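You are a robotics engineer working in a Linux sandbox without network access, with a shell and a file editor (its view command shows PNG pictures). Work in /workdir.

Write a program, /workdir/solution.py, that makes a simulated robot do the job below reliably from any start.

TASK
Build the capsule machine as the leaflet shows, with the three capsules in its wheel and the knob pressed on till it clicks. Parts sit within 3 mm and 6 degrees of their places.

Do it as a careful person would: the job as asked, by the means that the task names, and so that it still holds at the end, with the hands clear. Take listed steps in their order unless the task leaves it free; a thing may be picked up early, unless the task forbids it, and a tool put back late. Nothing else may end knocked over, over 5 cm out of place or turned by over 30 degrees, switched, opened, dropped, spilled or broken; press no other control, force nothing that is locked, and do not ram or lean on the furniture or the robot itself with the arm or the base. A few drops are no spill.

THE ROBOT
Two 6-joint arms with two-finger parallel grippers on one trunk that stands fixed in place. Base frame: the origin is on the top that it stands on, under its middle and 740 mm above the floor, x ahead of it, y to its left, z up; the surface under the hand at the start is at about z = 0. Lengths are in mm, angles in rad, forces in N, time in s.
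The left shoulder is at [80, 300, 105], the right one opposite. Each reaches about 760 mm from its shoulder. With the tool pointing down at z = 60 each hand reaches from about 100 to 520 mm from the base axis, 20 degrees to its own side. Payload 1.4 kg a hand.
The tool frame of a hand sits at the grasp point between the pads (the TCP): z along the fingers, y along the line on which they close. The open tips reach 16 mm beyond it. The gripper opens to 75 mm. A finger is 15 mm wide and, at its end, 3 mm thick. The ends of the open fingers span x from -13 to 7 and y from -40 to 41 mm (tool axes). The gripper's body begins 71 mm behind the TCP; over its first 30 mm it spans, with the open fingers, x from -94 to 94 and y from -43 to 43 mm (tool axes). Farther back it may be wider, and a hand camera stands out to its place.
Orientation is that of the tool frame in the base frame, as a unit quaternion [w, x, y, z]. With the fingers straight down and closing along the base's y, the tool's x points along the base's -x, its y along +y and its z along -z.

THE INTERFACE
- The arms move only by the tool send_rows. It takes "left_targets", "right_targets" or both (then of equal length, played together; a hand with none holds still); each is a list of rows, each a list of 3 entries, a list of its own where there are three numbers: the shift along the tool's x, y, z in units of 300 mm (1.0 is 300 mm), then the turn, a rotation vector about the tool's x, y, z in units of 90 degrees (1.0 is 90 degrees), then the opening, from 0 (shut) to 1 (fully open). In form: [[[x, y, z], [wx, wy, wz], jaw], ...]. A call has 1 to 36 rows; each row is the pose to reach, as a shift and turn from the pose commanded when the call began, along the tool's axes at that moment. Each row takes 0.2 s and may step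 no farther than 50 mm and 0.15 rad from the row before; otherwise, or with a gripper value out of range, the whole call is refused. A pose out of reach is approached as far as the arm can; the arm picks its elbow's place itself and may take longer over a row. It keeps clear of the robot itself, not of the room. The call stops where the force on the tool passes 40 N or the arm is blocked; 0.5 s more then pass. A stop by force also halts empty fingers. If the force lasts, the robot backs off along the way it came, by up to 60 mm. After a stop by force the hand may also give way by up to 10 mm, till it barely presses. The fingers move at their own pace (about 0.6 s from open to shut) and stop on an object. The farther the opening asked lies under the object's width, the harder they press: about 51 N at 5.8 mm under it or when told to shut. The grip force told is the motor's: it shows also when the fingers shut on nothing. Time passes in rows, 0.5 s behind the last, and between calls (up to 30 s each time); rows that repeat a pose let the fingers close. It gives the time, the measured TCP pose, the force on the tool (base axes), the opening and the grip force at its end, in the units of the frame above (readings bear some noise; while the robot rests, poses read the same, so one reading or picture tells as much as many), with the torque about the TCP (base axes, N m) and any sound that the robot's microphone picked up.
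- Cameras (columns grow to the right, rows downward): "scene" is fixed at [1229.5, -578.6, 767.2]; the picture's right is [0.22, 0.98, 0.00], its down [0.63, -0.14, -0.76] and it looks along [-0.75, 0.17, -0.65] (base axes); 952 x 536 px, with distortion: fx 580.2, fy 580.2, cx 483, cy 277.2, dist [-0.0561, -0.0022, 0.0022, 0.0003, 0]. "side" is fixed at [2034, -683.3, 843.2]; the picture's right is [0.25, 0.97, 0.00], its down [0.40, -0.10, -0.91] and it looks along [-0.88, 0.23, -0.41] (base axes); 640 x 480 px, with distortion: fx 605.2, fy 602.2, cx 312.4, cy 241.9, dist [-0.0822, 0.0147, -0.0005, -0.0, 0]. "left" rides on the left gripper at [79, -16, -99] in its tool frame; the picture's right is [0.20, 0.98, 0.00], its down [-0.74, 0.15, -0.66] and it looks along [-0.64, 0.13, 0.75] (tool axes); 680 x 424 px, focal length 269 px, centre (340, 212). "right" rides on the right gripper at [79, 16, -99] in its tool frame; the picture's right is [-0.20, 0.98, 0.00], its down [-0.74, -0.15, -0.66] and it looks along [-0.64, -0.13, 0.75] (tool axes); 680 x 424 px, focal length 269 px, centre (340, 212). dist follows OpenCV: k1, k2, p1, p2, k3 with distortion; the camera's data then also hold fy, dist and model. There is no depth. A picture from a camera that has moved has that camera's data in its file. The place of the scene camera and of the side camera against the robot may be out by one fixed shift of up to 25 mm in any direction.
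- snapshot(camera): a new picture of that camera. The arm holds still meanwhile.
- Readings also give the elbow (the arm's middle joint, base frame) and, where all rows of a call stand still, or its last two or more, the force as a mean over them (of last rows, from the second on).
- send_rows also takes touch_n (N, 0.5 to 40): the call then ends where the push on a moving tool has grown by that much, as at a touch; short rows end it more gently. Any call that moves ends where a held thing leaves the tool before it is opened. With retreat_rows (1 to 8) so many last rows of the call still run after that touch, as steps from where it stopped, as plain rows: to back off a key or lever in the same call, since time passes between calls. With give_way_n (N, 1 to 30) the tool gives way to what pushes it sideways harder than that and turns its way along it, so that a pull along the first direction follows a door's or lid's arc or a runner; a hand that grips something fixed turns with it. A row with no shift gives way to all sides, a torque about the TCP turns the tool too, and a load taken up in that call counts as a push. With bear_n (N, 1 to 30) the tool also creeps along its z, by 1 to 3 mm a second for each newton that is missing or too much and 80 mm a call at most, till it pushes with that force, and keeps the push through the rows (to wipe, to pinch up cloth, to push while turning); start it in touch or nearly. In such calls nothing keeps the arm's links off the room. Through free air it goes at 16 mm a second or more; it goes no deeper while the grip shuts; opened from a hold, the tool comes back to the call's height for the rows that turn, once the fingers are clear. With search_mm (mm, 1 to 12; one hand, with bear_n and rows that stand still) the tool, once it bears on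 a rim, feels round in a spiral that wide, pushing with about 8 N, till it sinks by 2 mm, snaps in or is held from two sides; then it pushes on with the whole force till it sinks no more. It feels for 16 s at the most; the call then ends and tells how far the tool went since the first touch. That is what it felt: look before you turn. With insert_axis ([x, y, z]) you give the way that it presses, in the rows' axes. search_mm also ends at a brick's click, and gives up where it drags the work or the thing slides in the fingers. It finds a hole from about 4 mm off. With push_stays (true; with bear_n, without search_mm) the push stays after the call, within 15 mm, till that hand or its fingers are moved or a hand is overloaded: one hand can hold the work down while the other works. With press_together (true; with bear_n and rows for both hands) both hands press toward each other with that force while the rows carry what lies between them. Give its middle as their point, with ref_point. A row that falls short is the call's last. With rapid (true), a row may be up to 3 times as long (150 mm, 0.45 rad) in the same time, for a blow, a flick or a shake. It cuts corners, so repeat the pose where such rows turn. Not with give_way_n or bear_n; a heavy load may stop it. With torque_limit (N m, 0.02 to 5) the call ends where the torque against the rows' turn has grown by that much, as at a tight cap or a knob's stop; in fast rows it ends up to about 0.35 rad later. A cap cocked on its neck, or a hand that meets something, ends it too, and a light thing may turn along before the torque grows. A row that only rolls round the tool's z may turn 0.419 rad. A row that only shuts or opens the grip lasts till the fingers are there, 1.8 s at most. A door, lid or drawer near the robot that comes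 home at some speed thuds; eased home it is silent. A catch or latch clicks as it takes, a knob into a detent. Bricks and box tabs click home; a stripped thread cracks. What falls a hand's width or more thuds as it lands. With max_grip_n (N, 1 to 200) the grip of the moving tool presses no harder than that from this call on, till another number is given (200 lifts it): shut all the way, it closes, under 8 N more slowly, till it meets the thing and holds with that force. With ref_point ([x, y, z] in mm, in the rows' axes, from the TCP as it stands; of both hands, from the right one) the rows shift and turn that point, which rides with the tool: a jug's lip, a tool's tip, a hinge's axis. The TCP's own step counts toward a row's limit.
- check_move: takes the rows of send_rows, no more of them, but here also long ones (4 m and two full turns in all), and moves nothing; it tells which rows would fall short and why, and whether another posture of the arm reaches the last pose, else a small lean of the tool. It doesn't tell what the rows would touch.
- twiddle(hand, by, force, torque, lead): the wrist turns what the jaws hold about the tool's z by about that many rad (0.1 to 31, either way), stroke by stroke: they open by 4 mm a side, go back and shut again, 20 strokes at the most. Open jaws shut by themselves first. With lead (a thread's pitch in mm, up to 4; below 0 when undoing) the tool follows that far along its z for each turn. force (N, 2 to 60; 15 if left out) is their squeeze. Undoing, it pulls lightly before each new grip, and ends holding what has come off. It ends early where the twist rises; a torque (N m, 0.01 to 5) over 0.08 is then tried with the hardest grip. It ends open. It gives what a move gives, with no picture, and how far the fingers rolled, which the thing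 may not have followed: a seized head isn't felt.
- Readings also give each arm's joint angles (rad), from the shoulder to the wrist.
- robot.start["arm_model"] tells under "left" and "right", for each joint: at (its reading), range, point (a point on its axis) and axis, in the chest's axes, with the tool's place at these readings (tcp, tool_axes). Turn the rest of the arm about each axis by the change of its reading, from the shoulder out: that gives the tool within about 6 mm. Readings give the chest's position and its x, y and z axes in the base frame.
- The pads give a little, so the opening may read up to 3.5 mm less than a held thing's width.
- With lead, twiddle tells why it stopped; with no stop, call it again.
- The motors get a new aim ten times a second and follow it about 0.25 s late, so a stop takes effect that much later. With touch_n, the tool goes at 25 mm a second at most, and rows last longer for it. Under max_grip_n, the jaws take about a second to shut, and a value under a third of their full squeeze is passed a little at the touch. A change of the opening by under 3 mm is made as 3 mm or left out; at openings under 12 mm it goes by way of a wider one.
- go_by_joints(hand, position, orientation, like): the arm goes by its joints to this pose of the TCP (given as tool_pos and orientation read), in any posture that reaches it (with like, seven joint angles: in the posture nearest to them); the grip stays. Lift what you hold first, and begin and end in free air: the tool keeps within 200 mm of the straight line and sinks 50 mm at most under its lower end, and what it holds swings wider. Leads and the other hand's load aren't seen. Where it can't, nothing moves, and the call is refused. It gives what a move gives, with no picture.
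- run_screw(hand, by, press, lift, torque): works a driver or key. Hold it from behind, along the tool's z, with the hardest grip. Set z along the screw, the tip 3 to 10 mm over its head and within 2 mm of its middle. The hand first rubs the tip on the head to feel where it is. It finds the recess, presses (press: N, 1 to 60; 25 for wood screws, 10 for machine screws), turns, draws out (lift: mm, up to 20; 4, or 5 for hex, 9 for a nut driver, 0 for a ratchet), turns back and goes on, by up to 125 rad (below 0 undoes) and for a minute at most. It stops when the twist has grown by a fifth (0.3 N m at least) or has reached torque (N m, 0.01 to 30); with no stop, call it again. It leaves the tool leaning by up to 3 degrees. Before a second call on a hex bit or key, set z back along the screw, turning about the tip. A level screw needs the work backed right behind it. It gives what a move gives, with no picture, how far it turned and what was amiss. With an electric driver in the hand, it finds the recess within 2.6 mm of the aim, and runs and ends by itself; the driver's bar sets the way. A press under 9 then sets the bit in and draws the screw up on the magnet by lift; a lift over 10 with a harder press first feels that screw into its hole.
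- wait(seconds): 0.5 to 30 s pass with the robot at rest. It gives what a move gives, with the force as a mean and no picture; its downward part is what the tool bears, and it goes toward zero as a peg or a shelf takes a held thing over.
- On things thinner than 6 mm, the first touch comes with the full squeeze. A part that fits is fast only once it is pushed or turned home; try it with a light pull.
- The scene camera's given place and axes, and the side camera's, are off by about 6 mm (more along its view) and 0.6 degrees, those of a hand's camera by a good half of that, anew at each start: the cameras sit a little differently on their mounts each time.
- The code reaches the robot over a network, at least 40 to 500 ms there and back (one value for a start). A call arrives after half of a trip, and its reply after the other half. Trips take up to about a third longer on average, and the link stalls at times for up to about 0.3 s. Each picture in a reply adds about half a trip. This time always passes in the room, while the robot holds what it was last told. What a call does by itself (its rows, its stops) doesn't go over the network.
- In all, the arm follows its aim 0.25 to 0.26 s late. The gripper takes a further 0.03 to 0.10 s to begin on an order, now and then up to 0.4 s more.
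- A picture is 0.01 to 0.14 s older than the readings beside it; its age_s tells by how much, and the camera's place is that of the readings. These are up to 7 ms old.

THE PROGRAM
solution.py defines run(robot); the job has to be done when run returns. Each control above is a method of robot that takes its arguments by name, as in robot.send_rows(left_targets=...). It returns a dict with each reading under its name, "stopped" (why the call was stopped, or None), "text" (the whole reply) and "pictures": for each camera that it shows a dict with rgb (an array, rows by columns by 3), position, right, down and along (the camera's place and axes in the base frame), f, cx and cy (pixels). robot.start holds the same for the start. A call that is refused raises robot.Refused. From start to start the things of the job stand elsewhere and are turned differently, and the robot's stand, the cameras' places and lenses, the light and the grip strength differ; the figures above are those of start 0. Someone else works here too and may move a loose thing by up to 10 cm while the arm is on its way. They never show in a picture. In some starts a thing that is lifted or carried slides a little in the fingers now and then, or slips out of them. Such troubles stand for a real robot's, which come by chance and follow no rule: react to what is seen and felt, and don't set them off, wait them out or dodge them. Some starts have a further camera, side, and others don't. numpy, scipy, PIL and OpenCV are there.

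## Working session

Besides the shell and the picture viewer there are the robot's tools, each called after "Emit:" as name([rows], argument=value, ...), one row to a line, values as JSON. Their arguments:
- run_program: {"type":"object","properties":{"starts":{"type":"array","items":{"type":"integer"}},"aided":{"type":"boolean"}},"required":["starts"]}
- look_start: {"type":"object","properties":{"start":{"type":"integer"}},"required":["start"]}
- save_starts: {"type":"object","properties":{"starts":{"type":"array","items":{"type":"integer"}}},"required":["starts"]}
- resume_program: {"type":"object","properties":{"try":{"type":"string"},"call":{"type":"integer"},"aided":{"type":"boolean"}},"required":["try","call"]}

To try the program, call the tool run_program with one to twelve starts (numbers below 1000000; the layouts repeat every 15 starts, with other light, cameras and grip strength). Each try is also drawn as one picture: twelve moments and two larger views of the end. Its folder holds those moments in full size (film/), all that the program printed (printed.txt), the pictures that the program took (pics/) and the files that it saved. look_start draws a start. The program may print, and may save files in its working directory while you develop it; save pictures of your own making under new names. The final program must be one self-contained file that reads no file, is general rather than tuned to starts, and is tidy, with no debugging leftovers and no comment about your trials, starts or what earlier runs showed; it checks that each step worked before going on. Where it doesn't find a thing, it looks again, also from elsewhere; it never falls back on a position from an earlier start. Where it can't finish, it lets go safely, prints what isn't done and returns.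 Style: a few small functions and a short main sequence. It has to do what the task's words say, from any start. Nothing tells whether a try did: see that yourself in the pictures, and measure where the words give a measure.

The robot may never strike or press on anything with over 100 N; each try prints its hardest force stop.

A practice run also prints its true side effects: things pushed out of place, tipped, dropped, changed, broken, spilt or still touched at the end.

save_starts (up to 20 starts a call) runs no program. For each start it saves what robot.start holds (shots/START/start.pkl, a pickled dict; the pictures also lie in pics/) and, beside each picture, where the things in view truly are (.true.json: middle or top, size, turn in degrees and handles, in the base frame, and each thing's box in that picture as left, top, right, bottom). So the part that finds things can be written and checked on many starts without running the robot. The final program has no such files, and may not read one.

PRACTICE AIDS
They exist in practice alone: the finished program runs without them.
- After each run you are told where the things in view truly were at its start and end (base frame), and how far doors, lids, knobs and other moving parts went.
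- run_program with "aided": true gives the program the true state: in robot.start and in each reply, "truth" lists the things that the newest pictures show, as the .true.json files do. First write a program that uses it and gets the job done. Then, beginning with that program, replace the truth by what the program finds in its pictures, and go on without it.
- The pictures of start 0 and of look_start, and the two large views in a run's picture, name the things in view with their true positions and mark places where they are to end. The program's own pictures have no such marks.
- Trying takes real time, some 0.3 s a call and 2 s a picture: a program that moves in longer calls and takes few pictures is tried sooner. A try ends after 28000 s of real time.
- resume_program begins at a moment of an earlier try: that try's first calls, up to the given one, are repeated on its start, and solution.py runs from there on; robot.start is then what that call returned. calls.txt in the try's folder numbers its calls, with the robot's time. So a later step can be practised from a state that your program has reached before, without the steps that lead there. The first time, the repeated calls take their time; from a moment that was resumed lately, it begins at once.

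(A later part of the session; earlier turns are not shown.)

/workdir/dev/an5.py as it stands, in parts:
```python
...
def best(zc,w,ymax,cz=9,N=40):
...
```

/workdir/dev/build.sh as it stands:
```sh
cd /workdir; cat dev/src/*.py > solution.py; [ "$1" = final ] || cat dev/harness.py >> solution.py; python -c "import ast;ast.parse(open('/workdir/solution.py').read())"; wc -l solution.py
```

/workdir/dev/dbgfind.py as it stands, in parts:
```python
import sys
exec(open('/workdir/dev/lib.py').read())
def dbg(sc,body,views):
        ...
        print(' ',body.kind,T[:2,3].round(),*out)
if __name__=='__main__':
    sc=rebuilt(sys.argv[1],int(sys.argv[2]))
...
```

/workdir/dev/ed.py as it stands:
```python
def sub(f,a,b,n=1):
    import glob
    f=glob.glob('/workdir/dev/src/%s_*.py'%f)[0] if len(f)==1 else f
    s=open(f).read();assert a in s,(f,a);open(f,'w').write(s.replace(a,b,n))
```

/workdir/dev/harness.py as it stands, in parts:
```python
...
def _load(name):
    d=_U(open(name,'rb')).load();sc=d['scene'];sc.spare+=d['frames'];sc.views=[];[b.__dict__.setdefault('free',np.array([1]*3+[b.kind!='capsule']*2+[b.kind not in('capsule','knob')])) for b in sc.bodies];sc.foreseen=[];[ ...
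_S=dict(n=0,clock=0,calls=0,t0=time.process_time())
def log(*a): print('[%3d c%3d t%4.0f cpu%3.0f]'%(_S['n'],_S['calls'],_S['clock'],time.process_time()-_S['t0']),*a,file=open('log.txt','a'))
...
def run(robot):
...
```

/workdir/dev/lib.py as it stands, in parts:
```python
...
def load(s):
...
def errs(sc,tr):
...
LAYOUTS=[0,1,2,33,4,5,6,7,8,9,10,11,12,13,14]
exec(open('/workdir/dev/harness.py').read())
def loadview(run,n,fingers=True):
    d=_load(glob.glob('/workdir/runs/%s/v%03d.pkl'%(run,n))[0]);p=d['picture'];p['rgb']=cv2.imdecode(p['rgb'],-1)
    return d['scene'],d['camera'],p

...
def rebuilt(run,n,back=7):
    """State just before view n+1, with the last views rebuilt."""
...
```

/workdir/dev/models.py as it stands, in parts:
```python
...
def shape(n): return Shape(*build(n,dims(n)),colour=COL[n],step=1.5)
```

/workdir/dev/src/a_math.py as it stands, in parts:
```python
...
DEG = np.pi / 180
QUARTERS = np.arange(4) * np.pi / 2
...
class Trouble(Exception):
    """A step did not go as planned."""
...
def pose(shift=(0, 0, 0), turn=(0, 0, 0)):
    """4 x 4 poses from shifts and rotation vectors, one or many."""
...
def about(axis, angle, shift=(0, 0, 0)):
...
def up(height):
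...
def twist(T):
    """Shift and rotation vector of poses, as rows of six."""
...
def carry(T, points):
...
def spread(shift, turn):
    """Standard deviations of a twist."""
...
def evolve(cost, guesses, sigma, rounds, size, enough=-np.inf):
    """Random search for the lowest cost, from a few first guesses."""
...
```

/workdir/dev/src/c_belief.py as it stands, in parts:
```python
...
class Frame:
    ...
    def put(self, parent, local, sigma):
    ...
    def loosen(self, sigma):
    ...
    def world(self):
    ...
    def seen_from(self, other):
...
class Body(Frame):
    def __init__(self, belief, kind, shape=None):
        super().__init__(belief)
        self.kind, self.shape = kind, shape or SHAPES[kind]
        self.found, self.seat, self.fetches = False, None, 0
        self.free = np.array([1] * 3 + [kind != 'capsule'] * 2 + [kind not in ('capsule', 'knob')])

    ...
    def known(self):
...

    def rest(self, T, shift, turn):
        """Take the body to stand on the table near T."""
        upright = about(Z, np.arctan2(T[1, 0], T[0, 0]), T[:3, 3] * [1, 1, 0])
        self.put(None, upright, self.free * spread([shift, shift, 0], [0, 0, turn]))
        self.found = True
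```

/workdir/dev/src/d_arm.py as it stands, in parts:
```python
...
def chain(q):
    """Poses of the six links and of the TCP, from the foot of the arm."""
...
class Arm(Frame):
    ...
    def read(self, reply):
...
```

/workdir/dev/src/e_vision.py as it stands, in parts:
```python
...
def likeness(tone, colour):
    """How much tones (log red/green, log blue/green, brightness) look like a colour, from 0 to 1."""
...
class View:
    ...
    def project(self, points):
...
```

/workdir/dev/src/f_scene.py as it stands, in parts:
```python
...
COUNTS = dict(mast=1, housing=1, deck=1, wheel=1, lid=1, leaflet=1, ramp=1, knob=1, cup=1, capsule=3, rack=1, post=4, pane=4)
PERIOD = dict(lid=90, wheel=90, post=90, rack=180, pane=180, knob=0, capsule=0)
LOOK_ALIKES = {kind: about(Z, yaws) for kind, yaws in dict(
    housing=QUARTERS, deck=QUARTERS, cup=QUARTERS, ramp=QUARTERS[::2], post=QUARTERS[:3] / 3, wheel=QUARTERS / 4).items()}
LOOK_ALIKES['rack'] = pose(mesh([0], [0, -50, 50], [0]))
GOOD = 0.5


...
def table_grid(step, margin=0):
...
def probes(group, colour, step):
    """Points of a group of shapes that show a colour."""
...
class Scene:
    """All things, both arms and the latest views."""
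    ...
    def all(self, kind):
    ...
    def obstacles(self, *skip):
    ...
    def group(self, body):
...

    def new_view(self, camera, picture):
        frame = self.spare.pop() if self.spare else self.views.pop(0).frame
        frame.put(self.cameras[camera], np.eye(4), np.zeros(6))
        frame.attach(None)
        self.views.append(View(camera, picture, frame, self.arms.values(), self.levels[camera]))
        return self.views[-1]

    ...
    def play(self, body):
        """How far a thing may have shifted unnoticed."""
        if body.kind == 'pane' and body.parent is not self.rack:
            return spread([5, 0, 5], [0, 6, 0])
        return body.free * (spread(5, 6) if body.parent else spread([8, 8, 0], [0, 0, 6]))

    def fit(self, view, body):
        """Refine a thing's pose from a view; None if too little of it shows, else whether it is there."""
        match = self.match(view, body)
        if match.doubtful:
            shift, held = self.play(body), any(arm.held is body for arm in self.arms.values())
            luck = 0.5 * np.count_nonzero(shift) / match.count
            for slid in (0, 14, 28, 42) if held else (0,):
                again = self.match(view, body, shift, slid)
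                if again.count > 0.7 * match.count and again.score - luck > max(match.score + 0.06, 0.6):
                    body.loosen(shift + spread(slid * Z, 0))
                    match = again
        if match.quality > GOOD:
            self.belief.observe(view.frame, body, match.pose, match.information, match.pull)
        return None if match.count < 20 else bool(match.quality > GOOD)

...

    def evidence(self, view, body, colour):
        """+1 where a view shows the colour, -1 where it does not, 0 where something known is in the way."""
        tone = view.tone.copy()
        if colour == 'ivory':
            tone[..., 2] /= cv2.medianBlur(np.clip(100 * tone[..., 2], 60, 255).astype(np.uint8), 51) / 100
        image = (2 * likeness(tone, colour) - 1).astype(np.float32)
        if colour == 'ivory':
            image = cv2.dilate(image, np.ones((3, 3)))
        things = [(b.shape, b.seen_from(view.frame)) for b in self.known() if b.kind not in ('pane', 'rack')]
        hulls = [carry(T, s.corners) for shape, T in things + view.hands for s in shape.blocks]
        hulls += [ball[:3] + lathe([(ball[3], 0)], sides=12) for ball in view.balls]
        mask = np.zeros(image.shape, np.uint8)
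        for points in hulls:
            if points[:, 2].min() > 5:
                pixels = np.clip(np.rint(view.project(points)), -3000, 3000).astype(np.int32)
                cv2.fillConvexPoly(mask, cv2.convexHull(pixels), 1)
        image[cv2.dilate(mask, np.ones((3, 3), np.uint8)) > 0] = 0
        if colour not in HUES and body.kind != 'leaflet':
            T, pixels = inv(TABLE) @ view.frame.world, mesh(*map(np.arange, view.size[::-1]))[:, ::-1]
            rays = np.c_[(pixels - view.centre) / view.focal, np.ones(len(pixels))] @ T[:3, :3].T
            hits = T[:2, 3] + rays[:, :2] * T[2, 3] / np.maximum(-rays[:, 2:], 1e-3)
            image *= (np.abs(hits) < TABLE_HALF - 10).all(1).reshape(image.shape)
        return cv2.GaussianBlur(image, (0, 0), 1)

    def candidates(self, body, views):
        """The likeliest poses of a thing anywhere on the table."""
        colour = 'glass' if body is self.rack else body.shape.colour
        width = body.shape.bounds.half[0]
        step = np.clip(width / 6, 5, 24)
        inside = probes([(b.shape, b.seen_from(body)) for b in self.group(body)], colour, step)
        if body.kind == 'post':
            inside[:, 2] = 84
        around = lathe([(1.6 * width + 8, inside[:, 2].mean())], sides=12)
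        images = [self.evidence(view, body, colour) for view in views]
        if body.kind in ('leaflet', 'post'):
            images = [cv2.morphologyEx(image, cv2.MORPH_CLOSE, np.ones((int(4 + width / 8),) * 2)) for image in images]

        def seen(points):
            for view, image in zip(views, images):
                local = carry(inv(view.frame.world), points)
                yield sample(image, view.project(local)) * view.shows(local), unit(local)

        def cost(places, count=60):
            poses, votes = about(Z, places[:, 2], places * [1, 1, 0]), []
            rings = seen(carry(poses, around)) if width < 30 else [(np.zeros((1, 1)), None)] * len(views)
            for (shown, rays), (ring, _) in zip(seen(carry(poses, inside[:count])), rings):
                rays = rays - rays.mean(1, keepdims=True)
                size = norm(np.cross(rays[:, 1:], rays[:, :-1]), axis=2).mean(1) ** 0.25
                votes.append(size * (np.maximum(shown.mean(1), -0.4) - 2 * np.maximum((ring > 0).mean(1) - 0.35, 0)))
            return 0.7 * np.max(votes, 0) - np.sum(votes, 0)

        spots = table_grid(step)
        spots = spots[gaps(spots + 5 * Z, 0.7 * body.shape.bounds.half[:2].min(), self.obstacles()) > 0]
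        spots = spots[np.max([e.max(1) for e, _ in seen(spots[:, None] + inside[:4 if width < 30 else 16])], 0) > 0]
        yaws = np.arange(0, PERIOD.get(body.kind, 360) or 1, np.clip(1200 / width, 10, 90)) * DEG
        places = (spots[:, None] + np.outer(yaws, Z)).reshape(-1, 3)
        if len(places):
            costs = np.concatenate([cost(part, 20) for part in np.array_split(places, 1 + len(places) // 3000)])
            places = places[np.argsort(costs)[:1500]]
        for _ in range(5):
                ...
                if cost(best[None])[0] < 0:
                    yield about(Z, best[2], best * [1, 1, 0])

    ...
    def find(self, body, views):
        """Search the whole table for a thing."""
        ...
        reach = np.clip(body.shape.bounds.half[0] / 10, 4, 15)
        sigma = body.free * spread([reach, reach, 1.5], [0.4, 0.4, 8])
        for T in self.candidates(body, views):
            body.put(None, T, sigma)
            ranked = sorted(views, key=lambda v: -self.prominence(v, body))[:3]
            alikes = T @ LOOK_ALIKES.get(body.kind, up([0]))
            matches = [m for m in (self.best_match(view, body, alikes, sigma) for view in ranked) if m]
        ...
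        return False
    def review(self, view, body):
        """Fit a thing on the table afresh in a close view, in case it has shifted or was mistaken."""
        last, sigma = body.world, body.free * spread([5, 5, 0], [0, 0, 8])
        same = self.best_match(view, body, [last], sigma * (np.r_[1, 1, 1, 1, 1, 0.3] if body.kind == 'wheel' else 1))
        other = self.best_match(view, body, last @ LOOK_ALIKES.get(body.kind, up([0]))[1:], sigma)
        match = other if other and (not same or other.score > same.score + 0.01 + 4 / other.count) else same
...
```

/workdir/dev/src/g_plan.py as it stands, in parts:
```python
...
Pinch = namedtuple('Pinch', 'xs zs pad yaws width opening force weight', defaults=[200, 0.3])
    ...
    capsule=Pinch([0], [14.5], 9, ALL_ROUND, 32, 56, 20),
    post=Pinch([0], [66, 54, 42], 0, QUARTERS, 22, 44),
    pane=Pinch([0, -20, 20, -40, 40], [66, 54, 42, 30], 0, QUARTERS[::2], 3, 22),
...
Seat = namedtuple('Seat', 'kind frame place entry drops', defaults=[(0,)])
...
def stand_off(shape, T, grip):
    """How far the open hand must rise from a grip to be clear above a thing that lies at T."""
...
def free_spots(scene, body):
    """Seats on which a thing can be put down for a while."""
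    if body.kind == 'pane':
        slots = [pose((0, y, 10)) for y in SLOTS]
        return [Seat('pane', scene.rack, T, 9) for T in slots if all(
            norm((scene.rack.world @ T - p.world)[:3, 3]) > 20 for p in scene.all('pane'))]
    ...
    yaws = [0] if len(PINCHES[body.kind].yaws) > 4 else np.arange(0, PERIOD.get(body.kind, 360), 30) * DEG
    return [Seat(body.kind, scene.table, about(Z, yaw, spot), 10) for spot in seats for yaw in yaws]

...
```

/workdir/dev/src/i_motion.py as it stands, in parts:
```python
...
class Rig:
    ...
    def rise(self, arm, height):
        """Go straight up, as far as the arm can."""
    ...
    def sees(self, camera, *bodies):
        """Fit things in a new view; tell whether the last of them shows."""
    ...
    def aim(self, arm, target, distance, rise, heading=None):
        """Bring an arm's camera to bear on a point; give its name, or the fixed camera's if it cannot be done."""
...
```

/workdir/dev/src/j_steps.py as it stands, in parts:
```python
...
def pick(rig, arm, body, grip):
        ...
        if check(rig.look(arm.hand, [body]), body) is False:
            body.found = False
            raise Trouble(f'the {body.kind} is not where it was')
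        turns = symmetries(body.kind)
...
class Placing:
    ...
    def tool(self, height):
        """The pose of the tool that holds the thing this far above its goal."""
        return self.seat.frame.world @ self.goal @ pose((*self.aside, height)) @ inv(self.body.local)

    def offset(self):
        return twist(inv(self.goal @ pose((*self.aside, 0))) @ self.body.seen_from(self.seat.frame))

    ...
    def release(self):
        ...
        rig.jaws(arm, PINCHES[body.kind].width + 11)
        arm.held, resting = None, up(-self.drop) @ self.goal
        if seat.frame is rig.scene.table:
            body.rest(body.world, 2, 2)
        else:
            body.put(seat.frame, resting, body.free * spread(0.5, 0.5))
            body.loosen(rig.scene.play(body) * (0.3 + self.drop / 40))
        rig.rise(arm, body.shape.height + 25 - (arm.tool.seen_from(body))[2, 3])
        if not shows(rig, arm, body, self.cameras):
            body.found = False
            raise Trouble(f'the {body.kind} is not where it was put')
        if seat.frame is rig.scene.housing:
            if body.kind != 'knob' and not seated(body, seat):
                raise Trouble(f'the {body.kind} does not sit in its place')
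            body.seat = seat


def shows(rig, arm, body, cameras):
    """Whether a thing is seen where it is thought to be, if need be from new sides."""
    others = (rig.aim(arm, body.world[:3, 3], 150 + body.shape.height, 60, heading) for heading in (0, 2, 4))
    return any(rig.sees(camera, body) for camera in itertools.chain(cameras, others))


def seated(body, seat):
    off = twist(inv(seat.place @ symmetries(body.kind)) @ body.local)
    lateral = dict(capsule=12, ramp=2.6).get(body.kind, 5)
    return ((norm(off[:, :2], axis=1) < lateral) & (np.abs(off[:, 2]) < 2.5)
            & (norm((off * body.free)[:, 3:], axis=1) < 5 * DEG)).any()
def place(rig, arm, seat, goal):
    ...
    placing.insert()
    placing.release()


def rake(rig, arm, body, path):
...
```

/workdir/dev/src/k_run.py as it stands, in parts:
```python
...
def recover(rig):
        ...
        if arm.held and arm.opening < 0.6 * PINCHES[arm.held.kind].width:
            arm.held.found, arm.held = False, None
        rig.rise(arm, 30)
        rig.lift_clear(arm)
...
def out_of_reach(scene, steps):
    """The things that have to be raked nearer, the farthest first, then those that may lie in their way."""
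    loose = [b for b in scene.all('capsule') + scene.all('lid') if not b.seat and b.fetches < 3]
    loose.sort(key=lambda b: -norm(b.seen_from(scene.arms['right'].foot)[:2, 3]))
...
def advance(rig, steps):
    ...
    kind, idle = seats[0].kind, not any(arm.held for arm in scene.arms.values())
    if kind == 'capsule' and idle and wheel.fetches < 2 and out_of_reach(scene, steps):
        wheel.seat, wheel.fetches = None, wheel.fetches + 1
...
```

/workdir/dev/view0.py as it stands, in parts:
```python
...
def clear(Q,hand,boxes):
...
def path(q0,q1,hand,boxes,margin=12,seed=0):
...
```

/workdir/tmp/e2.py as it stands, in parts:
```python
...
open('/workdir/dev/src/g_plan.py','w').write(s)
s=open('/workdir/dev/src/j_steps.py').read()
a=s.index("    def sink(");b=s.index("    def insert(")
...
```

```bash
cd /workdir && for r in runs/01[0-9]_* runs/02*_*; do [ -f $r/log.txt ] || continue; awk -v R=$(basename $r) '/PLAN /{for(i=1;i<=NF;i++) if($i=="PLAN") k=$(i+1)} /RAKEPLAN/{k="wheelrake"} /GRASP/{g++; c=0} / move /{c++} /said/ && /(left the|leaves|slipped|no longer|lost)/{printf "%s grasp#%d %s moves-after=%d; ", R,g,k,c} END{printf "[%s total %d]\n",R,g}' $r/log.txt; done | grep -v "total 0" | cut -c1-220; grep -h "said" runs/025*/log.txt | sed -E 's/^[^s]*said//; s/[0-9.]+/N/g' | cut -c1-170 | sort | uniq -c | sort -rn | head -12; cat dev/src/b_shapes.py | sed -n 60,167p
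```

```text
[010_start0 total 3]
[010_start6 total 4]
[010_start9 total 1]
[014_start0 total 3]
[014_start6 total 6]
015_start6 grasp#5 post0 moves-after=1; [015_start6 total 5]
[016_start6 total 3]
[017_start6 total 1]
[018_start6 total 5]
[019_start6 total 1]
[020_start6 total 1]
[021_start1 total 5]
[021_start14 total 3]
[021_start4 total 9]
[021_start7 total 5]
[022_start30 total 16]
022_start31 grasp#7 wheelrake moves-after=1; [022_start31 total 8]
[022_start34 total 17]
[022_start37 total 21]
[022_start42 total 6]
[022_start43 total 9]
022_start44 grasp#11 post1 moves-after=1; [022_start44 total 16]
[023_start42 total 1]
[025_start30 total 2]
025_start31 grasp#1 cup moves-after=1; [025_start31 total 22]
025_start34 grasp#6 deck moves-after=1; [025_start34 total 6]
[025_start37 total 11]
025_start42 grasp#2 ramp moves-after=1; 025_start42 grasp#10 wheelrake moves-after=1; [025_start42 total 10]
[025_start43 total 10]
025_start44 grasp#18 lid moves-after=2; [025_start44 total 21]
     10  ['stopped in row N (right hand): the arm was blocked; the commanded pose is now the measured one']
      4  ['the right forearm leant on something, up to N N']
      3  ['left hand out of reach, approached as far as the arm can: row N (row N: the arm would meet the other arm; short by N mm and N rad)']
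      3  ['heard: thud', 'stopped in row N (right hand): the held thing left the tool; the commanded pose is now the measured one']
      2  ['stopped in row N (right hand): the held thing left the tool; the commanded pose is now the measured one']
      2  ['heard: snap']
      1  ['stopped in row N (right hand): the force on the tool passed its limit at N N (the readings are from after the stop); the commanded pose is now the measured one']
      1  ['right hand out of reach, approached as far as the arm can: row N (row N: the arm would meet the other arm; short by N mm and N rad)']
    def filling(self):
        points = mesh(*[np.linspace(-h, h, 2 + int(h / 13)) for h in self.half])
        if self.round:
            points[:, :2] /= np.maximum(norm(points[:, :2], axis=1, keepdims=True) / self.half[0], 1)
        return points + self.middle

    def distance(self, points):
        d = np.abs(points - self.middle.astype(np.float32))
        height = d[:, 2] - self.half[2]
        if self.round:
            side = np.hypot(d[:, 0], d[:, 1]) - self.half[0]
        else:
            x, y = d[:, 0] - self.half[0], d[:, 1] - self.half[1]
            side = np.where((x > 0) & (y > 0), np.hypot(x, y), np.maximum(x, y))
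        return np.where((side > 0) & (height > 0), np.hypot(side, height), np.maximum(side, height))


class Shape:
    def __init__(self, *solids, obstacle=None):
        self.solids = [Solid(*solid) for solid in solids]
        self.blocks = [Solid(None, corners) for corners in obstacle] if obstacle else self.solids
        self.rims = [np.vstack(list(solid.edges())) for solid in self.solids]
        self.edges = np.vstack(self.rims)
        self.bounds = Solid(None, box(*np.ravel([[min(s.corners[:, k].min() for s in self.solids),
                                                  max(s.corners[:, k].max() for s in self.solids)]
                                                 for k in range(3)])))
        self.colour = self.solids[0].colour
        self.height = self.bounds.corners[:, 2].max()
        self.radius = norm(self.bounds.half)
        self.skin = np.vstack([block.filling() for block in self.blocks])


PEG, POCKET, WALL_TOP, PEG_TOP, FLOOR_TOP, TRAY_TOP = 68, 34, 72, 108, 10, 6
DECK_TOP = WALL_TOP + 8
POST_TOP = DECK_TOP + 84
SLOTS = (-75, -25, 25, 75)


def housing_shape():
    walls = [box(s * 79, s * 63.6, -79, 79, 2, WALL_TOP) for s in (-1, 1)]
    walls += [box(s * 79, s * 26.2, -79, -71.3, 2, WALL_TOP) for s in (-1, 1)]
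    walls += [box(-79, 79, 71, 79, 2, WALL_TOP), box(-79, 79, -79, 79, 2, FLOOR_TOP)]
    pegs = [square([(3.9, WALL_TOP), (3.9, 104.5), (2.4, PEG_TOP)], a * PEG, b * PEG) for a, b in CORNERS]
    tray = ('teal', box(-34, 34, -139, -79, 2, 11.8), box(-28, 28, -133.5, -82, TRAY_TOP, 11.81))
    return Shape(*[('teal', w) for w in walls], tray, *[(None, p) for p in pegs])


def plate_holes(outline, thickness):
    return [outline([(4.7, -1), (4.7, thickness + 0.01)], a * PEG, b * PEG) for a, b in CORNERS]


def post_shape():
    corner = np.array([[x, y, z] for gap, z in ((2.4, 0), (2.4, 81.3), (3.6, 84))
                       for x in (gap, 11) for y in (gap, 11)])
    pin = lathe([(3.5, 84), (3.5, 91.4), (1.9, 94)], sides=16)
    grooves = [('shade', carry(about(Z, a), box(-10.9, 10.9, -2.3, 2.3, 0, 81))) for a in QUARTERS[:2]]
    return Shape(('ivory', square([(6.3, 0), (6.3, 84)])), *[('ivory', carry(about(Z, a), corner)) for a in QUARTERS],
                 ('ivory', pin), *grooves, obstacle=[square([(11, 0), (11, 84)]), pin])


def wheel_shape():
    rim = (lathe([(55.3, 0), (55.3, 21)], sides=40), lathe([(52, -1), (52, 21.01)], sides=40))
    spokes = [carry(about(Z, a + np.pi / 4), box(-53, 53, -1.7, 1.7, 0, 21)) for a in QUARTERS[:2]]
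    hub, shaft = lathe([(16, 0), (16, 25)]), lathe([(7.9, 25), (7.9, 115), (5.7, 118)])
    return Shape(('purple', *rim), *[('purple', s) for s in (*spokes, hub, shaft)],
                 obstacle=[rim[0], hub, shaft])


def ramp_shape():
    sides = [prism(s * 22, s * 19.2, [(-34, 0), (-34, 25.4), (34, 39.5), (34, 0)]) for s in (-1, 1)]
    floor = [prism(-22, 22, [(y, 0), (y, z), (-13, 15.5), (-13, 0)]) for y, z in ((-34, 7.4), (34, 23.3))]
    return Shape(*[('orange', s) for s in sides + floor])


def cup_shape():
    walls = [box(s * 27, s * 24.2, -24, 24, 0, 28) for s in (-1, 1)]
    walls += [box(-27, 27, -24, -21.2, 0, 28), box(-27, 27, 21.2, 24, 0, 9), box(-27, 27, -24, 24, 0, 2.5)]
    return Shape(*[('yellow', w) for w in walls])


def finger_shape(side):
    levels = [(6.5, -5.2, 14.5, 3.1), (9.8, -24.4, -12.4, 4.9), (14.1, -52.1, -58.2, 19.7), (14, -94, -68, 19.7)]
    return Shape(*[('dark', np.array([[x, side * y, z] for x0, x1, z, t in levels[i:i + 2]
                                      for x in (x0, x1) for y in (0, t)])) for i in range(3)])


def leaflet_shape():
    face = prism(-210, 210, [(0, 0), (150, 261), (151, 260.5), (1, 0)])
    steps = [box(-214, 214, 152 * k, 300 - 135 * k, 0, 264 * k + 22) for k in np.arange(12) / 12]
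    return Shape(('snow', face), obstacle=steps)


SHAPES = dict(
    housing=housing_shape(), cup=cup_shape(), ramp=ramp_shape(), wheel=wheel_shape(), post=post_shape(),
    deck=Shape(('blue', box(-79, 79, -79, 79, 0, 8), box(-18.8, 18.8, -52.4, -15.5, -1, 8.01), *plate_holes(square, 8)),
               ('blue', lathe([(11.7, 8), (11.7, 25.5), (11, 28)]))),
    lid=Shape(('yellow', box(-79, 79, -79, 79, 0, 7), lathe([(8.9, -1), (8.9, 7.01)]), *plate_holes(lathe, 7)),
              ('yellow', lathe([(15.8, 7), (15.8, 17)]), lathe([(8.9, 6), (8.9, 17.01)]))),
    knob=Shape(('red', lathe([(19.2, 0), (19.2, 18.6), (16.5, 21.6)]))),
    capsule=Shape(('white', lathe([(16 * np.sin(a), 15 - 16 * np.cos(a)) for a in np.linspace(0.35, 3, 12)]))),
    pane=Shape(('glass', box(-61, 61, -1.5, 1.5, 0, 83))),
    rack=Shape(('board', box(-75, 75, -92, 92, 0, 18), *[box(-62.5, 62.5, y - 2.5, y + 2.5, 10, 18.01) for y in SLOTS])),
    leaflet=leaflet_shape(),
    mast=Shape((None, lathe([(50, 0), (50, 40)])), (None, lathe([(45, 40), (28, 70), (24, 100)])),
               (None, lathe([(18, 100), (18, 900)]))),
    foot=Shape((None, box(-37, 37, -102, 102, -105, -83)), (None, lathe([(45, -105), (45, -15)]))),
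    palm=Shape(('dark', box(-94, 14, -58, 58, -100, -67))))
FINGERS = [finger_shape(1), finger_shape(-1)]
```

```bash
cd /workdir && cat > tmp/e1.py <<'EOF'
exec(open('/workdir/dev/ed.py').read())
sub('f','''        if body.kind == 'pane' and body.parent is not self.rack:
            return spread([5, 0, 5], [0, 6, 0])
''','''        if body.kind == 'pane':
            return spread([4, 4, 0], [0, 0, 3]) if body.parent is self.rack else spread([5, 0, 5], [0, 6, 0])
''')
sub('f','''                    body.loosen(shift + spread(slid * Z, 0))''','''                    self.stand(body).loosen(shift + spread(slid * Z, 0))''')
sub('f','''    def new_view(self''','''    def stand(self, body):
        """The rack for a pane that is in it, else the thing itself."""
        return self.rack if body.parent is self.rack else body

    def new_view(self''')
sub('f','rack=180, ','')
sub('j','''            body.found = False
            raise Trouble(f'the {body.kind} is not where it was')''','''            rig.scene.stand(body).found = False
            raise Trouble(f'the {body.kind} is not where it was')''')
s=open('dev/src/j_steps.py').read()
a=s.index("            body.loosen(rig.scene.play(body) * (0.3 + self.drop / 40))");b=s.index("def seated")
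s=s[:a]+'''        rig.rise(arm, body.shape.height + 25 - (arm.tool.seen_from(body))[2, 3])

    def confirm(self):
        """See that the thing lies where it was put, if need be from new sides."""
        rig, body, seat, seen = self.rig, self.body, self.seat, False
        others = (rig.aim(self.arm, body.world[:3, 3], 150 + body.shape.height, 60, heading) for heading in (0, 2, 4))
        for camera in itertools.chain(self.cameras, others):
            body.loosen(rig.scene.play(body) * (0.3 + self.drop / 40))
            if rig.sees(camera, body):
                seen = True
                if seat.frame is not rig.scene.housing:
                    return
                if body.kind == 'knob' or seated(body, seat):
                    body.seat = seat
                    return
        body.found = seen
        raise Trouble(f'the {body.kind} does not sit in its place')


'''+s[b:]
open('dev/src/j_steps.py','w').write(s)
sub('j','''    lateral = dict(capsule=12, ramp=2.6).get(body.kind, 5)
    return ((norm(off[:, :2], axis=1) < lateral) & (np.abs(off[:, 2]) < 2.5)''','''    lateral, vertical = dict(capsule=(12, 7), ramp=(2.6, 2.5)).get(body.kind, (5, 2.5))
    return ((norm(off[:, :2], axis=1) < lateral) & (off[:, 2] < vertical)''')
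sub('j','''    placing.release()
''','''    placing.release()
    placing.confirm()
''')
sub('k',"if not b.seat and b.fetches < 3]","if b.parent is None and b.fetches < 3]")
sub('k',"    if kind == 'capsule' and idle and wheel.fetches","    if kind == 'capsule' and len(seats) == 3 and idle and wheel.fetches")
EOF
python tmp/e1.py && bash dev/build.sh && grep -n "find post\|view " runs/025_start37/log.txt | head -30 | cut -c1-100 | sed -E 's/ t +[0-9]+ cpu *[0-9]+//' | tr '\n' ';'; sed -n 1,75p dev/src/e_vision.py
```

```text
1970 solution.py
1:[  1 c  2] view scene;9:[  2 c  5] view scene;14:[  3 c  9] view right;19:[  4 c 11] view right;24:[  5 c 14] view right;30:[  6 c 19] view left;35:[  7 c 21] view left;40:[  8 c 23] view left;44:[  9 c 24] view scene;68:[  9 c 24] find post0 True 162.8 2.1 0.0 0.0 0.0 18.5;71:[  9 c 24] find post1 True 70.5 -122.4 0.0 0.0 0.0 -41.2;74:[  9 c 24] find post2 True 15.2 -168.7 0.0 0.0 0.0 -3.5;75:[  9 c 24] find post3 False ;78:[ 10 c 29] view right;82:[ 10 c 29] find post3 False ;84:[ 11 c 31] view right;88:[ 11 c 31] find post3 False ;90:[ 12 c 34] view right;94:[ 12 c 34] find post3 False ;97:[ 13 c 39] view left;101:[ 13 c 39] find post3 True -31.7 -263.4 0.0 0.0 0.0 -4.5;103:[ 14 c 40] view scene;117:[ 15 c 45] view right;123:[ 16 c 48] view right;132:[ 17 c 53] view right;142:[ 18 c 59] view right;150:[ 19 c 64] view right;156:[ 20 c 69] view right;160:[ 21 c 71] view right;173:[ 22 c 81] view right;

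# ---------------------------------------------------------------- pictures

WOOD = np.array([0.14, -0.27])
HUES = dict(teal=(186, 28, 0.25), blue=(118, 26, 0.1), purple=(56, 26, 0.2), yellow=(-81, 13, 0.5),
            orange=(-53, 13, 0.46), red=(-5, 24, 0.42), pink=(10, 28, 0.17))
PALE = dict(ivory=(0.21, 1.1), snow=(0.1, 1.16))


def soft_step(value):
    return np.clip(value + 0.5, 0, 1)


def likeness(tone, colour):
    """How much tones (log red/green, log blue/green, brightness) look like a colour, from 0 to 1."""
    a, b, bright = np.moveaxis(tone, -1, 0)
    strength = np.hypot(a, b)
    if colour in PALE:
        most, least = PALE[colour]
        return soft_step((most - strength) / (0.35 * most)) * soft_step((bright - least) / 0.2)
    if colour == 'white':
        return np.maximum(likeness(tone, 'snow'), likeness(tone, 'pink') * soft_step((bright - 0.75) / 0.2))
    if colour == 'dark':
        return soft_step((0.62 - bright) / 0.15)
    if colour == 'glass':
        green = soft_step((0.1 - np.abs(a + 0.02)) / 0.04) * soft_step((0.09 - np.abs(b + 0.18)) / 0.04)
        return np.maximum(green, 0.55 * soft_step((0.88 - bright) / 0.1))
    hue, width, least = HUES[colour]
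    off = np.abs((np.arctan2(b, a) / DEG - hue + 180) % 360 - 180)
    return soft_step((width - off) / 8) * soft_step((strength - least) / (0.3 * least))


def sample(image, pixels):
    flat = pixels.reshape(-1, 2).astype(np.float32)
    padded = np.pad(flat, ((0, -len(flat) % 1000 or 1000), (0, 0))).reshape(-1, 1000, 2)
    values = cv2.remap(image, padded, None, cv2.INTER_LINEAR, borderMode=cv2.BORDER_REPLICATE)
    return values.reshape(-1, *image.shape[2:])[:len(flat)].reshape(pixels.shape[:-1] + image.shape[2:])


def camera_pose(picture):
    axes = np.array([picture['right'], picture['down'], picture['along']]).T
    return pose(picture['position'], Rotation.from_matrix(axes).as_rotvec())


class View:
    """A picture, the frame it was taken from, and the parts of the robot that stood in it."""

    def __init__(self, camera, picture, frame, arms, levels):
        self.camera, self.frame, self.dist = camera, frame, picture.get('dist')
        self.focal = np.array([picture['f'], picture.get('fy', picture['f'])])
        self.centre = np.array([picture['cx'], picture['cy']]) - 0.5
        self.size = np.array(picture['rgb'].shape[1::-1])
        rgb = picture['rgb'].astype(np.float32)
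        log = np.log(cv2.GaussianBlur(rgb, (0, 0), 0.8) + 8)
        self.tone = np.dstack([log[..., 0] - log[..., 1], log[..., 2] - log[..., 1], np.exp(log.mean(2)) - 8])
        top = carry(inv(frame.world), table_grid(12))
        wood = sample(self.tone, self.project(top[self.shows(top)]))
        wood = wood[(np.abs(wood[:, :2] - WOOD) < [0.12, 0.14]).all(1)]
        if len(wood) > 600:
            levels.append(np.median(wood, 0))
        level = np.median(levels or [np.r_[WOOD, 135]], 0)
        self.tone -= np.r_[level[:2] - WOOD, 0].astype(np.float32)
        self.tone[..., 2] /= levels[-1][2] if len(wood) > 600 else level[2]
        mix = np.array([[1 / 3, 1 / 3, 1 / 3], [1.2, -1.2, 0], [0, -1.2, 1.2]], np.float32)
        self.contrast = cv2.transform(cv2.GaussianBlur(rgb, (0, 0), 0.6), mix)
        self.grain = float(np.median(norm(self.contrast[::5, 1:] - self.contrast[::5, :-1], axis=2)))
        self.hands, self.balls = [], []
        for arm in arms:
            self.hands += [(f.shape, f.seen_from(frame)) for f in arm.fingers]
            self.hands.append((SHAPES['palm'], arm.tool.seen_from(frame)))
            centres, radii = arm.outline()
            centres = carry(inv(frame.world), centres)
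            own = norm(arm.eye.seen_from(frame)[:3, 3]) < 10
            count = LINKS + (0 if own else len(PALM_BALLS))
```

```bash
cd /workdir && cat > tmp/e2.py <<'EOF'
exec(open('/workdir/dev/ed.py').read())
sub('c','self.found, self.seat, self.fetches = False, None, 0','self.found, self.fallen, self.seat, self.fetches = False, False, None, 0')
s=open('dev/src/c_belief.py').read()
s=s[:s.index("    def rest(self")]+'''    def leeway(self, T, shift, turn):
        """How far the body can be off when it rests near T; once it has fallen it may lie askew."""
        level = spread([shift, shift, 4 * self.fallen], [6 * self.fallen] * 2 + [turn]).reshape(2, 3)
        return self.free * np.sqrt(level ** 2 @ T[:3, :3] ** 2).ravel()

    def rest(self, T, shift, turn):
        """Take the body to rest on the table near T."""
        if not self.fallen:
            T = about(Z, np.arctan2(T[1, 0], T[0, 0]), T[:3, 3] * [1, 1, 0])
        self.put(None, T, self.leeway(T, shift, turn))
        self.found = True

    def lose(self):
        self.found, self.fallen = False, self.kind != 'rack'
'''
open('dev/src/c_belief.py','w').write(s)
sub('f','''GOOD = 0.5
''','''LYING_POST = about(X, np.pi / 2, 11 * Z) @ up(-42)
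GOOD = 0.5


def look_alikes(kind, T):
    """T and the other poses in which a thing looks nearly the same."""
    if T[2, 2] < 0.5:
        return T @ about(Y, QUARTERS[::2], 42 * Z) @ up(-42)
    return T @ LOOK_ALIKES.get(kind, up([0]))
''')
sub('f',"        return body.free * (spread(5, 6) if body.parent else spread([8, 8, 0], [0, 0, 6]))","        return body.free * spread(5, 6) if body.parent else body.leeway(body.local, 8, 6)")
sub('f','''    def evidence(self''','''    def rivals(self, body):
        """The things whose places are ruled out for a body; a fallen one may lie on the low ones."""
        return [b for b in self.known() if not body.fallen or b.shape.height > 30 or b.shape.colour == body.shape.colour]

    def evidence(self''')
sub('f',"for b in self.known() if b.kind not in ('pane', 'rack')]","for b in self.rivals(body) if b.kind not in ('pane', 'rack')]")
sub('f',"def candidates(self, body, views):","def candidates(self, body, views, stance):")
sub('f','''        inside = probes([(b.shape, b.seen_from(body)) for b in self.group(body)], colour, step)
        if body.kind == 'post':
''','''        inside = probes([(b.shape, stance @ b.seen_from(body)) for b in self.group(body)], colour, step)
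        yaws = np.arange(0, PERIOD.get(body.kind, 360) or 1, np.clip(1200 / width, 10, 90)) * DEG
        if stance is LYING_POST:
            yaws = np.arange(0, 180, 15) * DEG
        elif body.kind == 'post':
''')
sub('f','''        yaws = np.arange(0, PERIOD.get(body.kind, 360) or 1, np.clip(1200 / width, 10, 90)) * DEG
        places''','''        places''')
sub('f','''        spots = table_grid(step)
''','''        spots, taken = table_grid(step), [(b.shape, b.world) for b in self.rivals(body)]
''')
sub('f',"min(), self.obstacles()) > 0]","min(), taken) > 0]")
sub('f',"yield about(Z, best[2], best * [1, 1, 0])","yield about(Z, best[2], best * [1, 1, 0]) @ stance")
sub('f','''        sigma = body.free * spread([reach, reach, 1.5], [0.4, 0.4, 8])
        for T in self.candidates(body, views):
''','''        stances = [np.eye(4)] + [LYING_POST] * (body.fallen and body.kind == 'post')
        for T in (T for stance in stances for T in self.candidates(body, views, stance)):
            sigma = np.maximum(body.leeway(T, reach, 8), body.free * spread(1.5, 0.4))
''')
sub('f',"alikes = T @ LOOK_ALIKES.get(body.kind, up([0]))","alikes = look_alikes(body.kind, T)")
sub('f',"last, sigma = body.world, body.free * spread([5, 5, 0], [0, 0, 8])","last, sigma = body.world, body.leeway(body.world, 5, 8)")
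sub('f',"last @ LOOK_ALIKES.get(body.kind, up([0]))[1:]","look_alikes(body.kind, last)[1:]")
sub('g',"post=Pinch([0], [66, 54, 42], 0,","post=Pinch([0], [57, 45, 33], 9,")
sub('g','''    return [Seat(body.kind, scene.table, about(Z, yaw, spot), 10) for spot in seats for yaw in yaws]''',
'''    stances = [*about(Z, yaws), *(about(Z, QUARTERS) @ LYING_POST if body.fallen and body.kind == 'post' else [])]
    return [Seat(body.kind, scene.table, pose(spot) @ stance, 10) for spot in seats for stance in stances]''')
sub('j',"rig.scene.stand(body).found = False","rig.scene.stand(body).lose()")
sub('j',"self.seat.frame.world @ self.goal @ pose((*self.aside, height)) @ inv","self.seat.frame.world @ pose((*self.aside, height)) @ self.goal @ inv")
sub('j','''        return twist(inv(self.goal @ pose((*self.aside, 0))) @ self.body.seen_from(self.seat.frame))''',
'''        """How the thing is shifted and turned from its goal, in the axes of what it is put on."""
        off = twist(inv(pose((*self.aside, 0)) @ self.goal) @ self.body.seen_from(self.seat.frame))
        return (off.reshape(2, 3) @ self.goal[:3, :3].T).ravel()''')
sub('j','''        arm.held, resting = None, up(-self.drop) @ self.goal
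''','''        arm.held, body.fallen = None, self.goal[2, 2] < 0.5
''')
sub('j',"body.put(seat.frame, resting,","body.put(seat.frame, up(-self.drop) @ self.goal,")
sub('j',"rig.rise(arm, body.shape.height + 25 - (arm.tool.seen_from(body))[2, 3])","rig.rise(arm, stand_off(body.shape, body.world, arm.tool.seen_from(body)))")
sub('j','''        body.found = seen
''','''        if not seen:
            body.lose()
''')
sub('k','''            arm.held.found, arm.held = False, None
''','''            arm.held.lose()
            arm.held = None
''')
sub('dev/harness.py',"[b.__dict__.setdefault('fetches',0) for b in sc.bodies]","[(b.__dict__.setdefault('fetches',0),b.__dict__.setdefault('fallen',False)) for b in sc.bodies]")
EOF
python tmp/e2.py && sed -i 's/self.goal\[2, 2\] < 0.5$/bool(self.goal[2, 2] < 0.5)/' dev/src/j_steps.py && grep -n "^def about" -A6 dev/src/a_math.py; grep -n "^def spread" -A4 dev/src/a_math.py
cat > dev/tpost.py <<'EOF'
import sys
exec(open('/workdir/dev/lib.py').read())
def one(run):
    n=[int(l[1:4]) for l in open('/workdir/runs/%s/log.txt'%run) if 'find post0' in l][0]
    sc=rebuilt(run,n);s=int(run.split('start')[1])%15;tr=load(LAYOUTS[s])[1];G=errs(sc,tr)[1]
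    P=np.array([(inv(G)@T)[:2,3] for k,T in tr if k=='post']);t0=time.process_time()
    for b in sc.all('post'): b.found=False
    rec=[];old=Scene.best_match;oc=Scene.candidates
    def bm(s,v,b,poses,sig):
        m=old(s,v,b,poses,sig);rec[-1].append('%s%s'%(v.camera[0],'%.0f'%(100*m.score) if m else '-'));return m
    def ca(*a):
        for T in oc(*a):
            rec.append(['%.0f:'%norm(P-T[:2,3],axis=1).min()]);yield T
    Scene.best_match,Scene.candidates=bm,ca;out=[]
    extra=Body(sc.belief,'post');sc.bodies.append(extra)
    for b in sc.all('post'):
        rec.clear();r=sc.find(b,sc.views)
        out.append(('OK%.0f'%norm(P-b.world[:2,3],axis=1).min() if r else 'NO')+'['+' '.join(''.join(c) for c in rec if r or set(''.join(c[1:]))&set('0123456789') or int(c[0][:-1])<20)+']')
        if not r: break
    Scene.best_match,Scene.candidates=old,oc
    return run[1:].replace('_start','/')+' '+' '.join(out)+' %.0fs'%(time.process_time()-t0)
if __name__=='__main__':
    import multiprocessing as mp
    runs=[os.path.basename(r) for p in sys.argv[1:] for r in sorted(glob.glob('/workdir/runs/'+p)) if 'find post0' in open(r+'/log.txt').read()]
    with mp.get_context('fork').Pool(2) as p:
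        for o in p.imap(one,runs): print(o)
EOF
python dev/tpost.py '021*' '025*'
```

```text
44:def about(axis, angle, shift=(0, 0, 0)):
45-    return pose(shift, np.multiply.outer(angle, axis))
46-
47-
48-def up(height):
49-    return pose(np.multiply.outer(height, Z))
50-
77:def spread(shift, turn):
78-    """Standard deviations of a twist."""
79-    return np.r_[np.broadcast_to(shift, 3), np.broadcast_to(turn, 3) * DEG]
80-
81-multiprocessing.pool.RemoteTraceback: 
"""
Traceback (most recent call last):
  File "/workdir/dev/tpost.py", line 5, in one
    sc=rebuilt(run,n);s=int(run.split('start')[1])%15;tr=load(LAYOUTS[s])[1];G=errs(sc,tr)[1]
  File "<string>", line 74, in rebuilt
  File "<string>", line 18, in _load
FileNotFoundError: [Errno 2] No such file or directory: '/workdir/runs/021_start0/v009.pkl'
"""

The above exception was the direct cause of the following exception:

Traceback (most recent call last):
  File "/workdir/dev/tpost.py", line 26, in <module>
    for o in p.imap(one,runs): print(o)
             ~~~~~~^^^^^^^^^^
FileNotFoundError: [Errno 2] No such file or directory: '/workdir/runs/021_start0/v009.pkl'
```

```bash
cd /workdir && python - <<'EOF'
exec(open('/workdir/dev/ed.py').read())
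sub('dev/tpost.py',"if 'find post0' in open(r+'/log.txt').read()]","if 'find post0' in open(r+'/log.txt').read() and os.path.exists(r+'/v010.pkl')]")
EOF
python dev/tpost.py '021*' '025*' 2>&1 | tail -20
```

```text
21/1 OK2[3:r77l62l71] OK1[3:l71r76l71] OK2[2:r65l78s75] OK2[773:s-r-l- 839:s-r-l- 3:s68r-r-] NO[] 10s
21/13 OK2[2:l76l79l63] OK2[3:r81l78l-] OK3[4:r-l79l76] OK2[2:r76l79l78] NO[] 9s
21/14 OK3[1:r83l73l69] OK3[1:l76l62l78] OK2[3:r71l79r81] OK2[1:r81l78r82] NO[] 9s
21/4 OK2[2:l70r81l75] OK2[1:r79l70l71] OK2[3:r77l73l81] OK2[2:r79l80l80] NO[] 8s
21/7 OK2[1:r80l66l66] OK3[3:r70l80r82] OK2[2:r77r81s72] OK1[2:l76r82l77] NO[] 8s
25/30 OK40[39:r68l81s53] OK38[38:r78l70l78] OK37[36:l70l72r82] OK39[38:r75l80s59] NO[] 10s
25/31 OK3[3:r74l85s76] OK2[3:l73l71s77] OK2[2:l80l81l75] OK4[9:s73l86r73] NO[] 8s
25/34 OK2[3:l69r83l79] OK2[3:r80l71l76] OK2[3:r84l70l72] OK2[2:r81l78s78] NO[] 7s
25/37 OK2[1:r81l66l77] OK3[2:r73l78r82] OK2[2:r75r83s56] NO[] 7s
25/42 OK2[2:r67l74l66] OK1[1:r-l71l73] OK2[2:r75l75l79] OK2[3:r78l77l79] NO[] 7s
25/43 OK21[22:l77l75l72] OK17[19:r81l80l73] OK22[526:r-r-s- 22:r76l72l70] OK18[31:r73l73s-] NO[] 9s
25/44 OK1[1:l70l71l76] OK1[1:l76l72l74] OK6[7:s62s58l81] OK6[6:l76s-s-] NO[] 9s
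```

```bash
cd /workdir && cat > tmp/p1.py <<'EOF'
exec(open('/workdir/dev/lib.py').read())
run='025_start37';sc=rebuilt(run,9);tr=load(7)[1];G=errs(sc,tr)[1]
P=np.array([(inv(G)@T)[:2,3] for k,T in tr if k=='post']);print(P.round())
b=sc.all('post')[3];K=np.array([x.world[:2,3] for x in sc.all('post')[:3]]);p=P[cdist(P,K).min(1).argmax()];print(p)
ims=[]
for v in sc.views:
    loc=carry(inv(v.frame.world),np.array([[*p,84],[*p,42],[*p,0]]));px=v.project(loc)
    if not v.shows(loc)[0]: continue
    e=sc.evidence(v,b,'ivory');x,y=px[0].round().astype(int)
    cr=lambda a:cv2.resize(cv2.getRectSubPix(a,(50,50),(float(x),float(y))),None,fx=4,fy=4,interpolation=0)
    ims.append(np.vstack([cr(v.rgb[...,::-1].copy()),cr(np.dstack([((e+1)*127).astype(np.uint8)]*3))]));print(v.n,v.camera,norm(loc[0]).round())
cv2.imwrite('tmp/a.png',np.hstack(ims))
EOF
python tmp/p1.py
```

```text
[[ 229.   55.]
 [ 164.    1.]
 [  71. -124.]
 [  15. -170.]]
[229.45  55.38]
5 right 295.0
6 left 271.0
7 left 279.0
8 left 302.0
9 scene 1256.0
```

View /workdir/tmp/a.png

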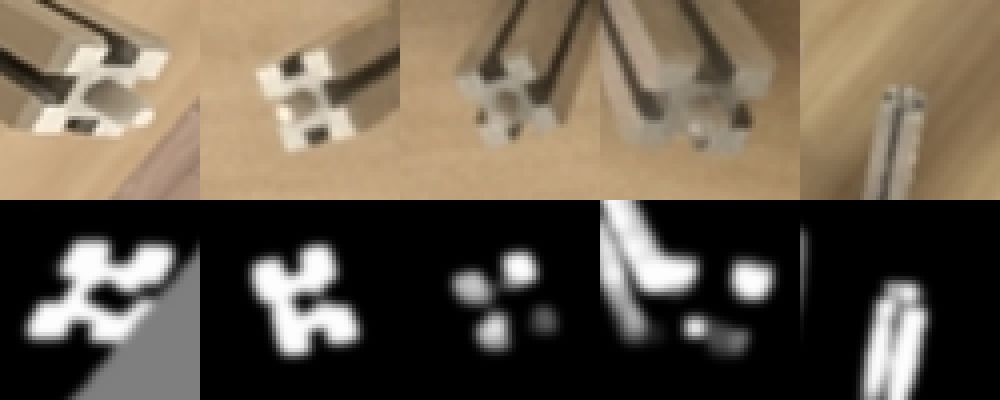

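```bash
cd /workdir && cat > tmp/e3.py <<'EOF'
exec(open('/workdir/dev/ed.py').read())
sub('f','''        tone = view.tone.copy()
        if colour == 'ivory':
            tone[..., 2] /= cv2.medianBlur(np.clip(100 * tone[..., 2], 60, 255).astype(np.uint8), 51) / 100
        image = (2 * likeness(tone, colour) - 1).astype(np.float32)
        if colour == 'ivory':
            image = cv2.dilate(image, np.ones((3, 3)))
''','''        image = (2 * (grooved_metal(view.tone) if colour == 'ivory' else likeness(view.tone, colour)) - 1).astype(np.float32)
''')
sub('e','''def sample(image''','''def grooved_metal(tone):
    """Where a picture is paler or much darker than its surroundings, as on the posts' faces and in their grooves."""
    tone = tone.copy()
    tone[..., 2] /= cv2.medianBlur(np.clip(100 * tone[..., 2], 60, 255).astype(np.uint8), 51) / 100
    return cv2.dilate(np.maximum(likeness(tone, 'ivory'), likeness(tone, 'dark')), np.ones((3, 3)))


def sample(image''')
sub('f',"np.ones((int(4 + width / 8),) * 2)","np.ones((int(6 + width / 9),) * 2)")
sub('dev/tpost.py',"rec.append(['%.0f:'%norm(P-T[:2,3],axis=1).min()])","rec.append(['%.0f(%.0f):'%(norm(P-T[:2,3],axis=1).min(),-100*LAST[0])])")
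sub('dev/tpost.py',"def one(run):","LAST=[0];_ev=evolve\ndef evolve(c,*a,**k):\n    b=_ev(c,*a,**k);LAST[0]=c(b[None])[0];return b\ndef one(run):")
sub('dev/tpost.py',"for c in rec if r or","for c in rec if r or c is rec[0] or")
EOF
python tmp/e3.py; python dev/tpost.py '021*' '025*' 2>&1 | tail -20
```

```text
    result = (True, func(*args, **kwds))
                    ~~~~^^^^^^^^^^^^^^^
  File "/workdir/dev/tpost.py", line 21, in one
    out.append(('OK%.0f'%norm(P-b.world[:2,3],axis=1).min() if r else 'NO')+'['+' '.join(''.join(c) for c in rec if r or c is rec[0] or set(''.join(c[1:]))&set('0123456789') or int(c[0][:-1])<20)+']')
                                                                                ~~~~~~~~^^^^^^^^^^^^^^^^^^^^^^^^^^^^^^^^^^^^^^^^^^^^^^^^^^^^^^^^^^^^^^^^^^^^^^^^^^^^^^^^^^^^^^^^^^^^^^^^^^^^^^^^^^^
  File "/workdir/dev/tpost.py", line 21, in <genexpr>
    out.append(('OK%.0f'%norm(P-b.world[:2,3],axis=1).min() if r else 'NO')+'['+' '.join(''.join(c) for c in rec if r or c is rec[0] or set(''.join(c[1:]))&set('0123456789') or int(c[0][:-1])<20)+']')
                                                                                                                                                                                 ~~~^^^^^^^^^^^
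ValueError: invalid literal for int() with base 10: '192(5)'
"""

The above exception was the direct cause of the following exception:

Traceback (most recent call last):
  File "/workdir/dev/tpost.py", line 29, in <module>
    for o in p.imap(one,runs): print(o)
             ~~~~~~^^^^^^^^^^
ValueError: invalid literal for int() with base 10: '192(5)'
```

```bash
cd /workdir && sed -i "s/int(c\[0\]\[:-1\])<20/int(c[0].split('(')[0])<20/" dev/tpost.py; python dev/tpost.py '021*' '025*' 2>&1 | tail -20 | cut -c1-260
```

```text
21/1 OK1[3(28):l71r75l70] OK1[2(28):r78l64l73] OK2[2(23):r66l78s76] NO[773(4):s-r-l-] 8s
21/13 OK2[2(36):l76l79l62] OK2[1(27):r81l78l-] OK3[5(17):r-l80l75] OK2[4(19):r76l79l79] NO[229(14):l-l-r-] 10s
21/14 OK3[1(50):r83l73l68] OK3[2(43):l75l62l78] OK2[3(27):r81l78r83] OK2[4(29):r72l81r78] OK177[261(16):l-l-r- 186(6):r-s65l-] 8s
21/4 OK2[2(49):l70r82l77] OK2[2(46):r80l71l72] OK2[4(31):r76l73l82] OK2[3(28):r79l79l81] NO[203(2):r-r-s-] 9s
21/7 OK2[1(52):r82l66l67] OK1[1(35):l76r82l77] OK2[3(35):r71l76r81] OK2[3(22):r77r82s69] NO[204(4):l-l-s-] 10s
25/30 OK37[40(28):r77l67l80] OK36[35(19):l71l71r83] OK39[37(18):r69l81r80] OK39[236(14):l-l-s- 205(14):l-l-s- 38(14):r76l81s58] NO[236(14):l-l-s-] 12s
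25/31 OK3[5(28):r74l84s76] OK2[1(28):l80l80l74] OK2[2(24):l73l72s78] NO[154(9):r-r-s-] 7s
25/34 OK2[3(47):r80l72l75] OK2[3(37):l69r81l78] OK2[3(22):r85l70l72] OK2[1(13):r83l79s76] NO[200(4):l-l-r-] 9s
25/37 OK2[1(58):r81l65l77] OK2[3(34):r73l76r81] OK2[4(28):l72l72r82] OK2[2(22):r78r83s57] NO[223(18):l-l-s-] 11s
25/42 OK2[2(42):r68l74l66] OK1[2(36):r-l75l73] OK2[3(29):r76l75l79] OK2[4(26):r77l77l78] NO[150(9):r-r-s-] 9s
25/43 OK17[27(35):r82l76l68] OK20[18(24):l78l75l73] OK30[26(18):r68l70l71] OK18[194(17):l-l-r- 230(13):l-l-s- 29(13):r76l76s-] NO[190(18):l-l-r-] 14s
25/44 OK1[1(39):l70l70l76] OK1[1(30):l76l71l73] OK1[2(9):l77s-s-] OK1[21(7):l65s-s71] OK2[36(6):s-s-l- 26(5):s56s57l75] 10s
```

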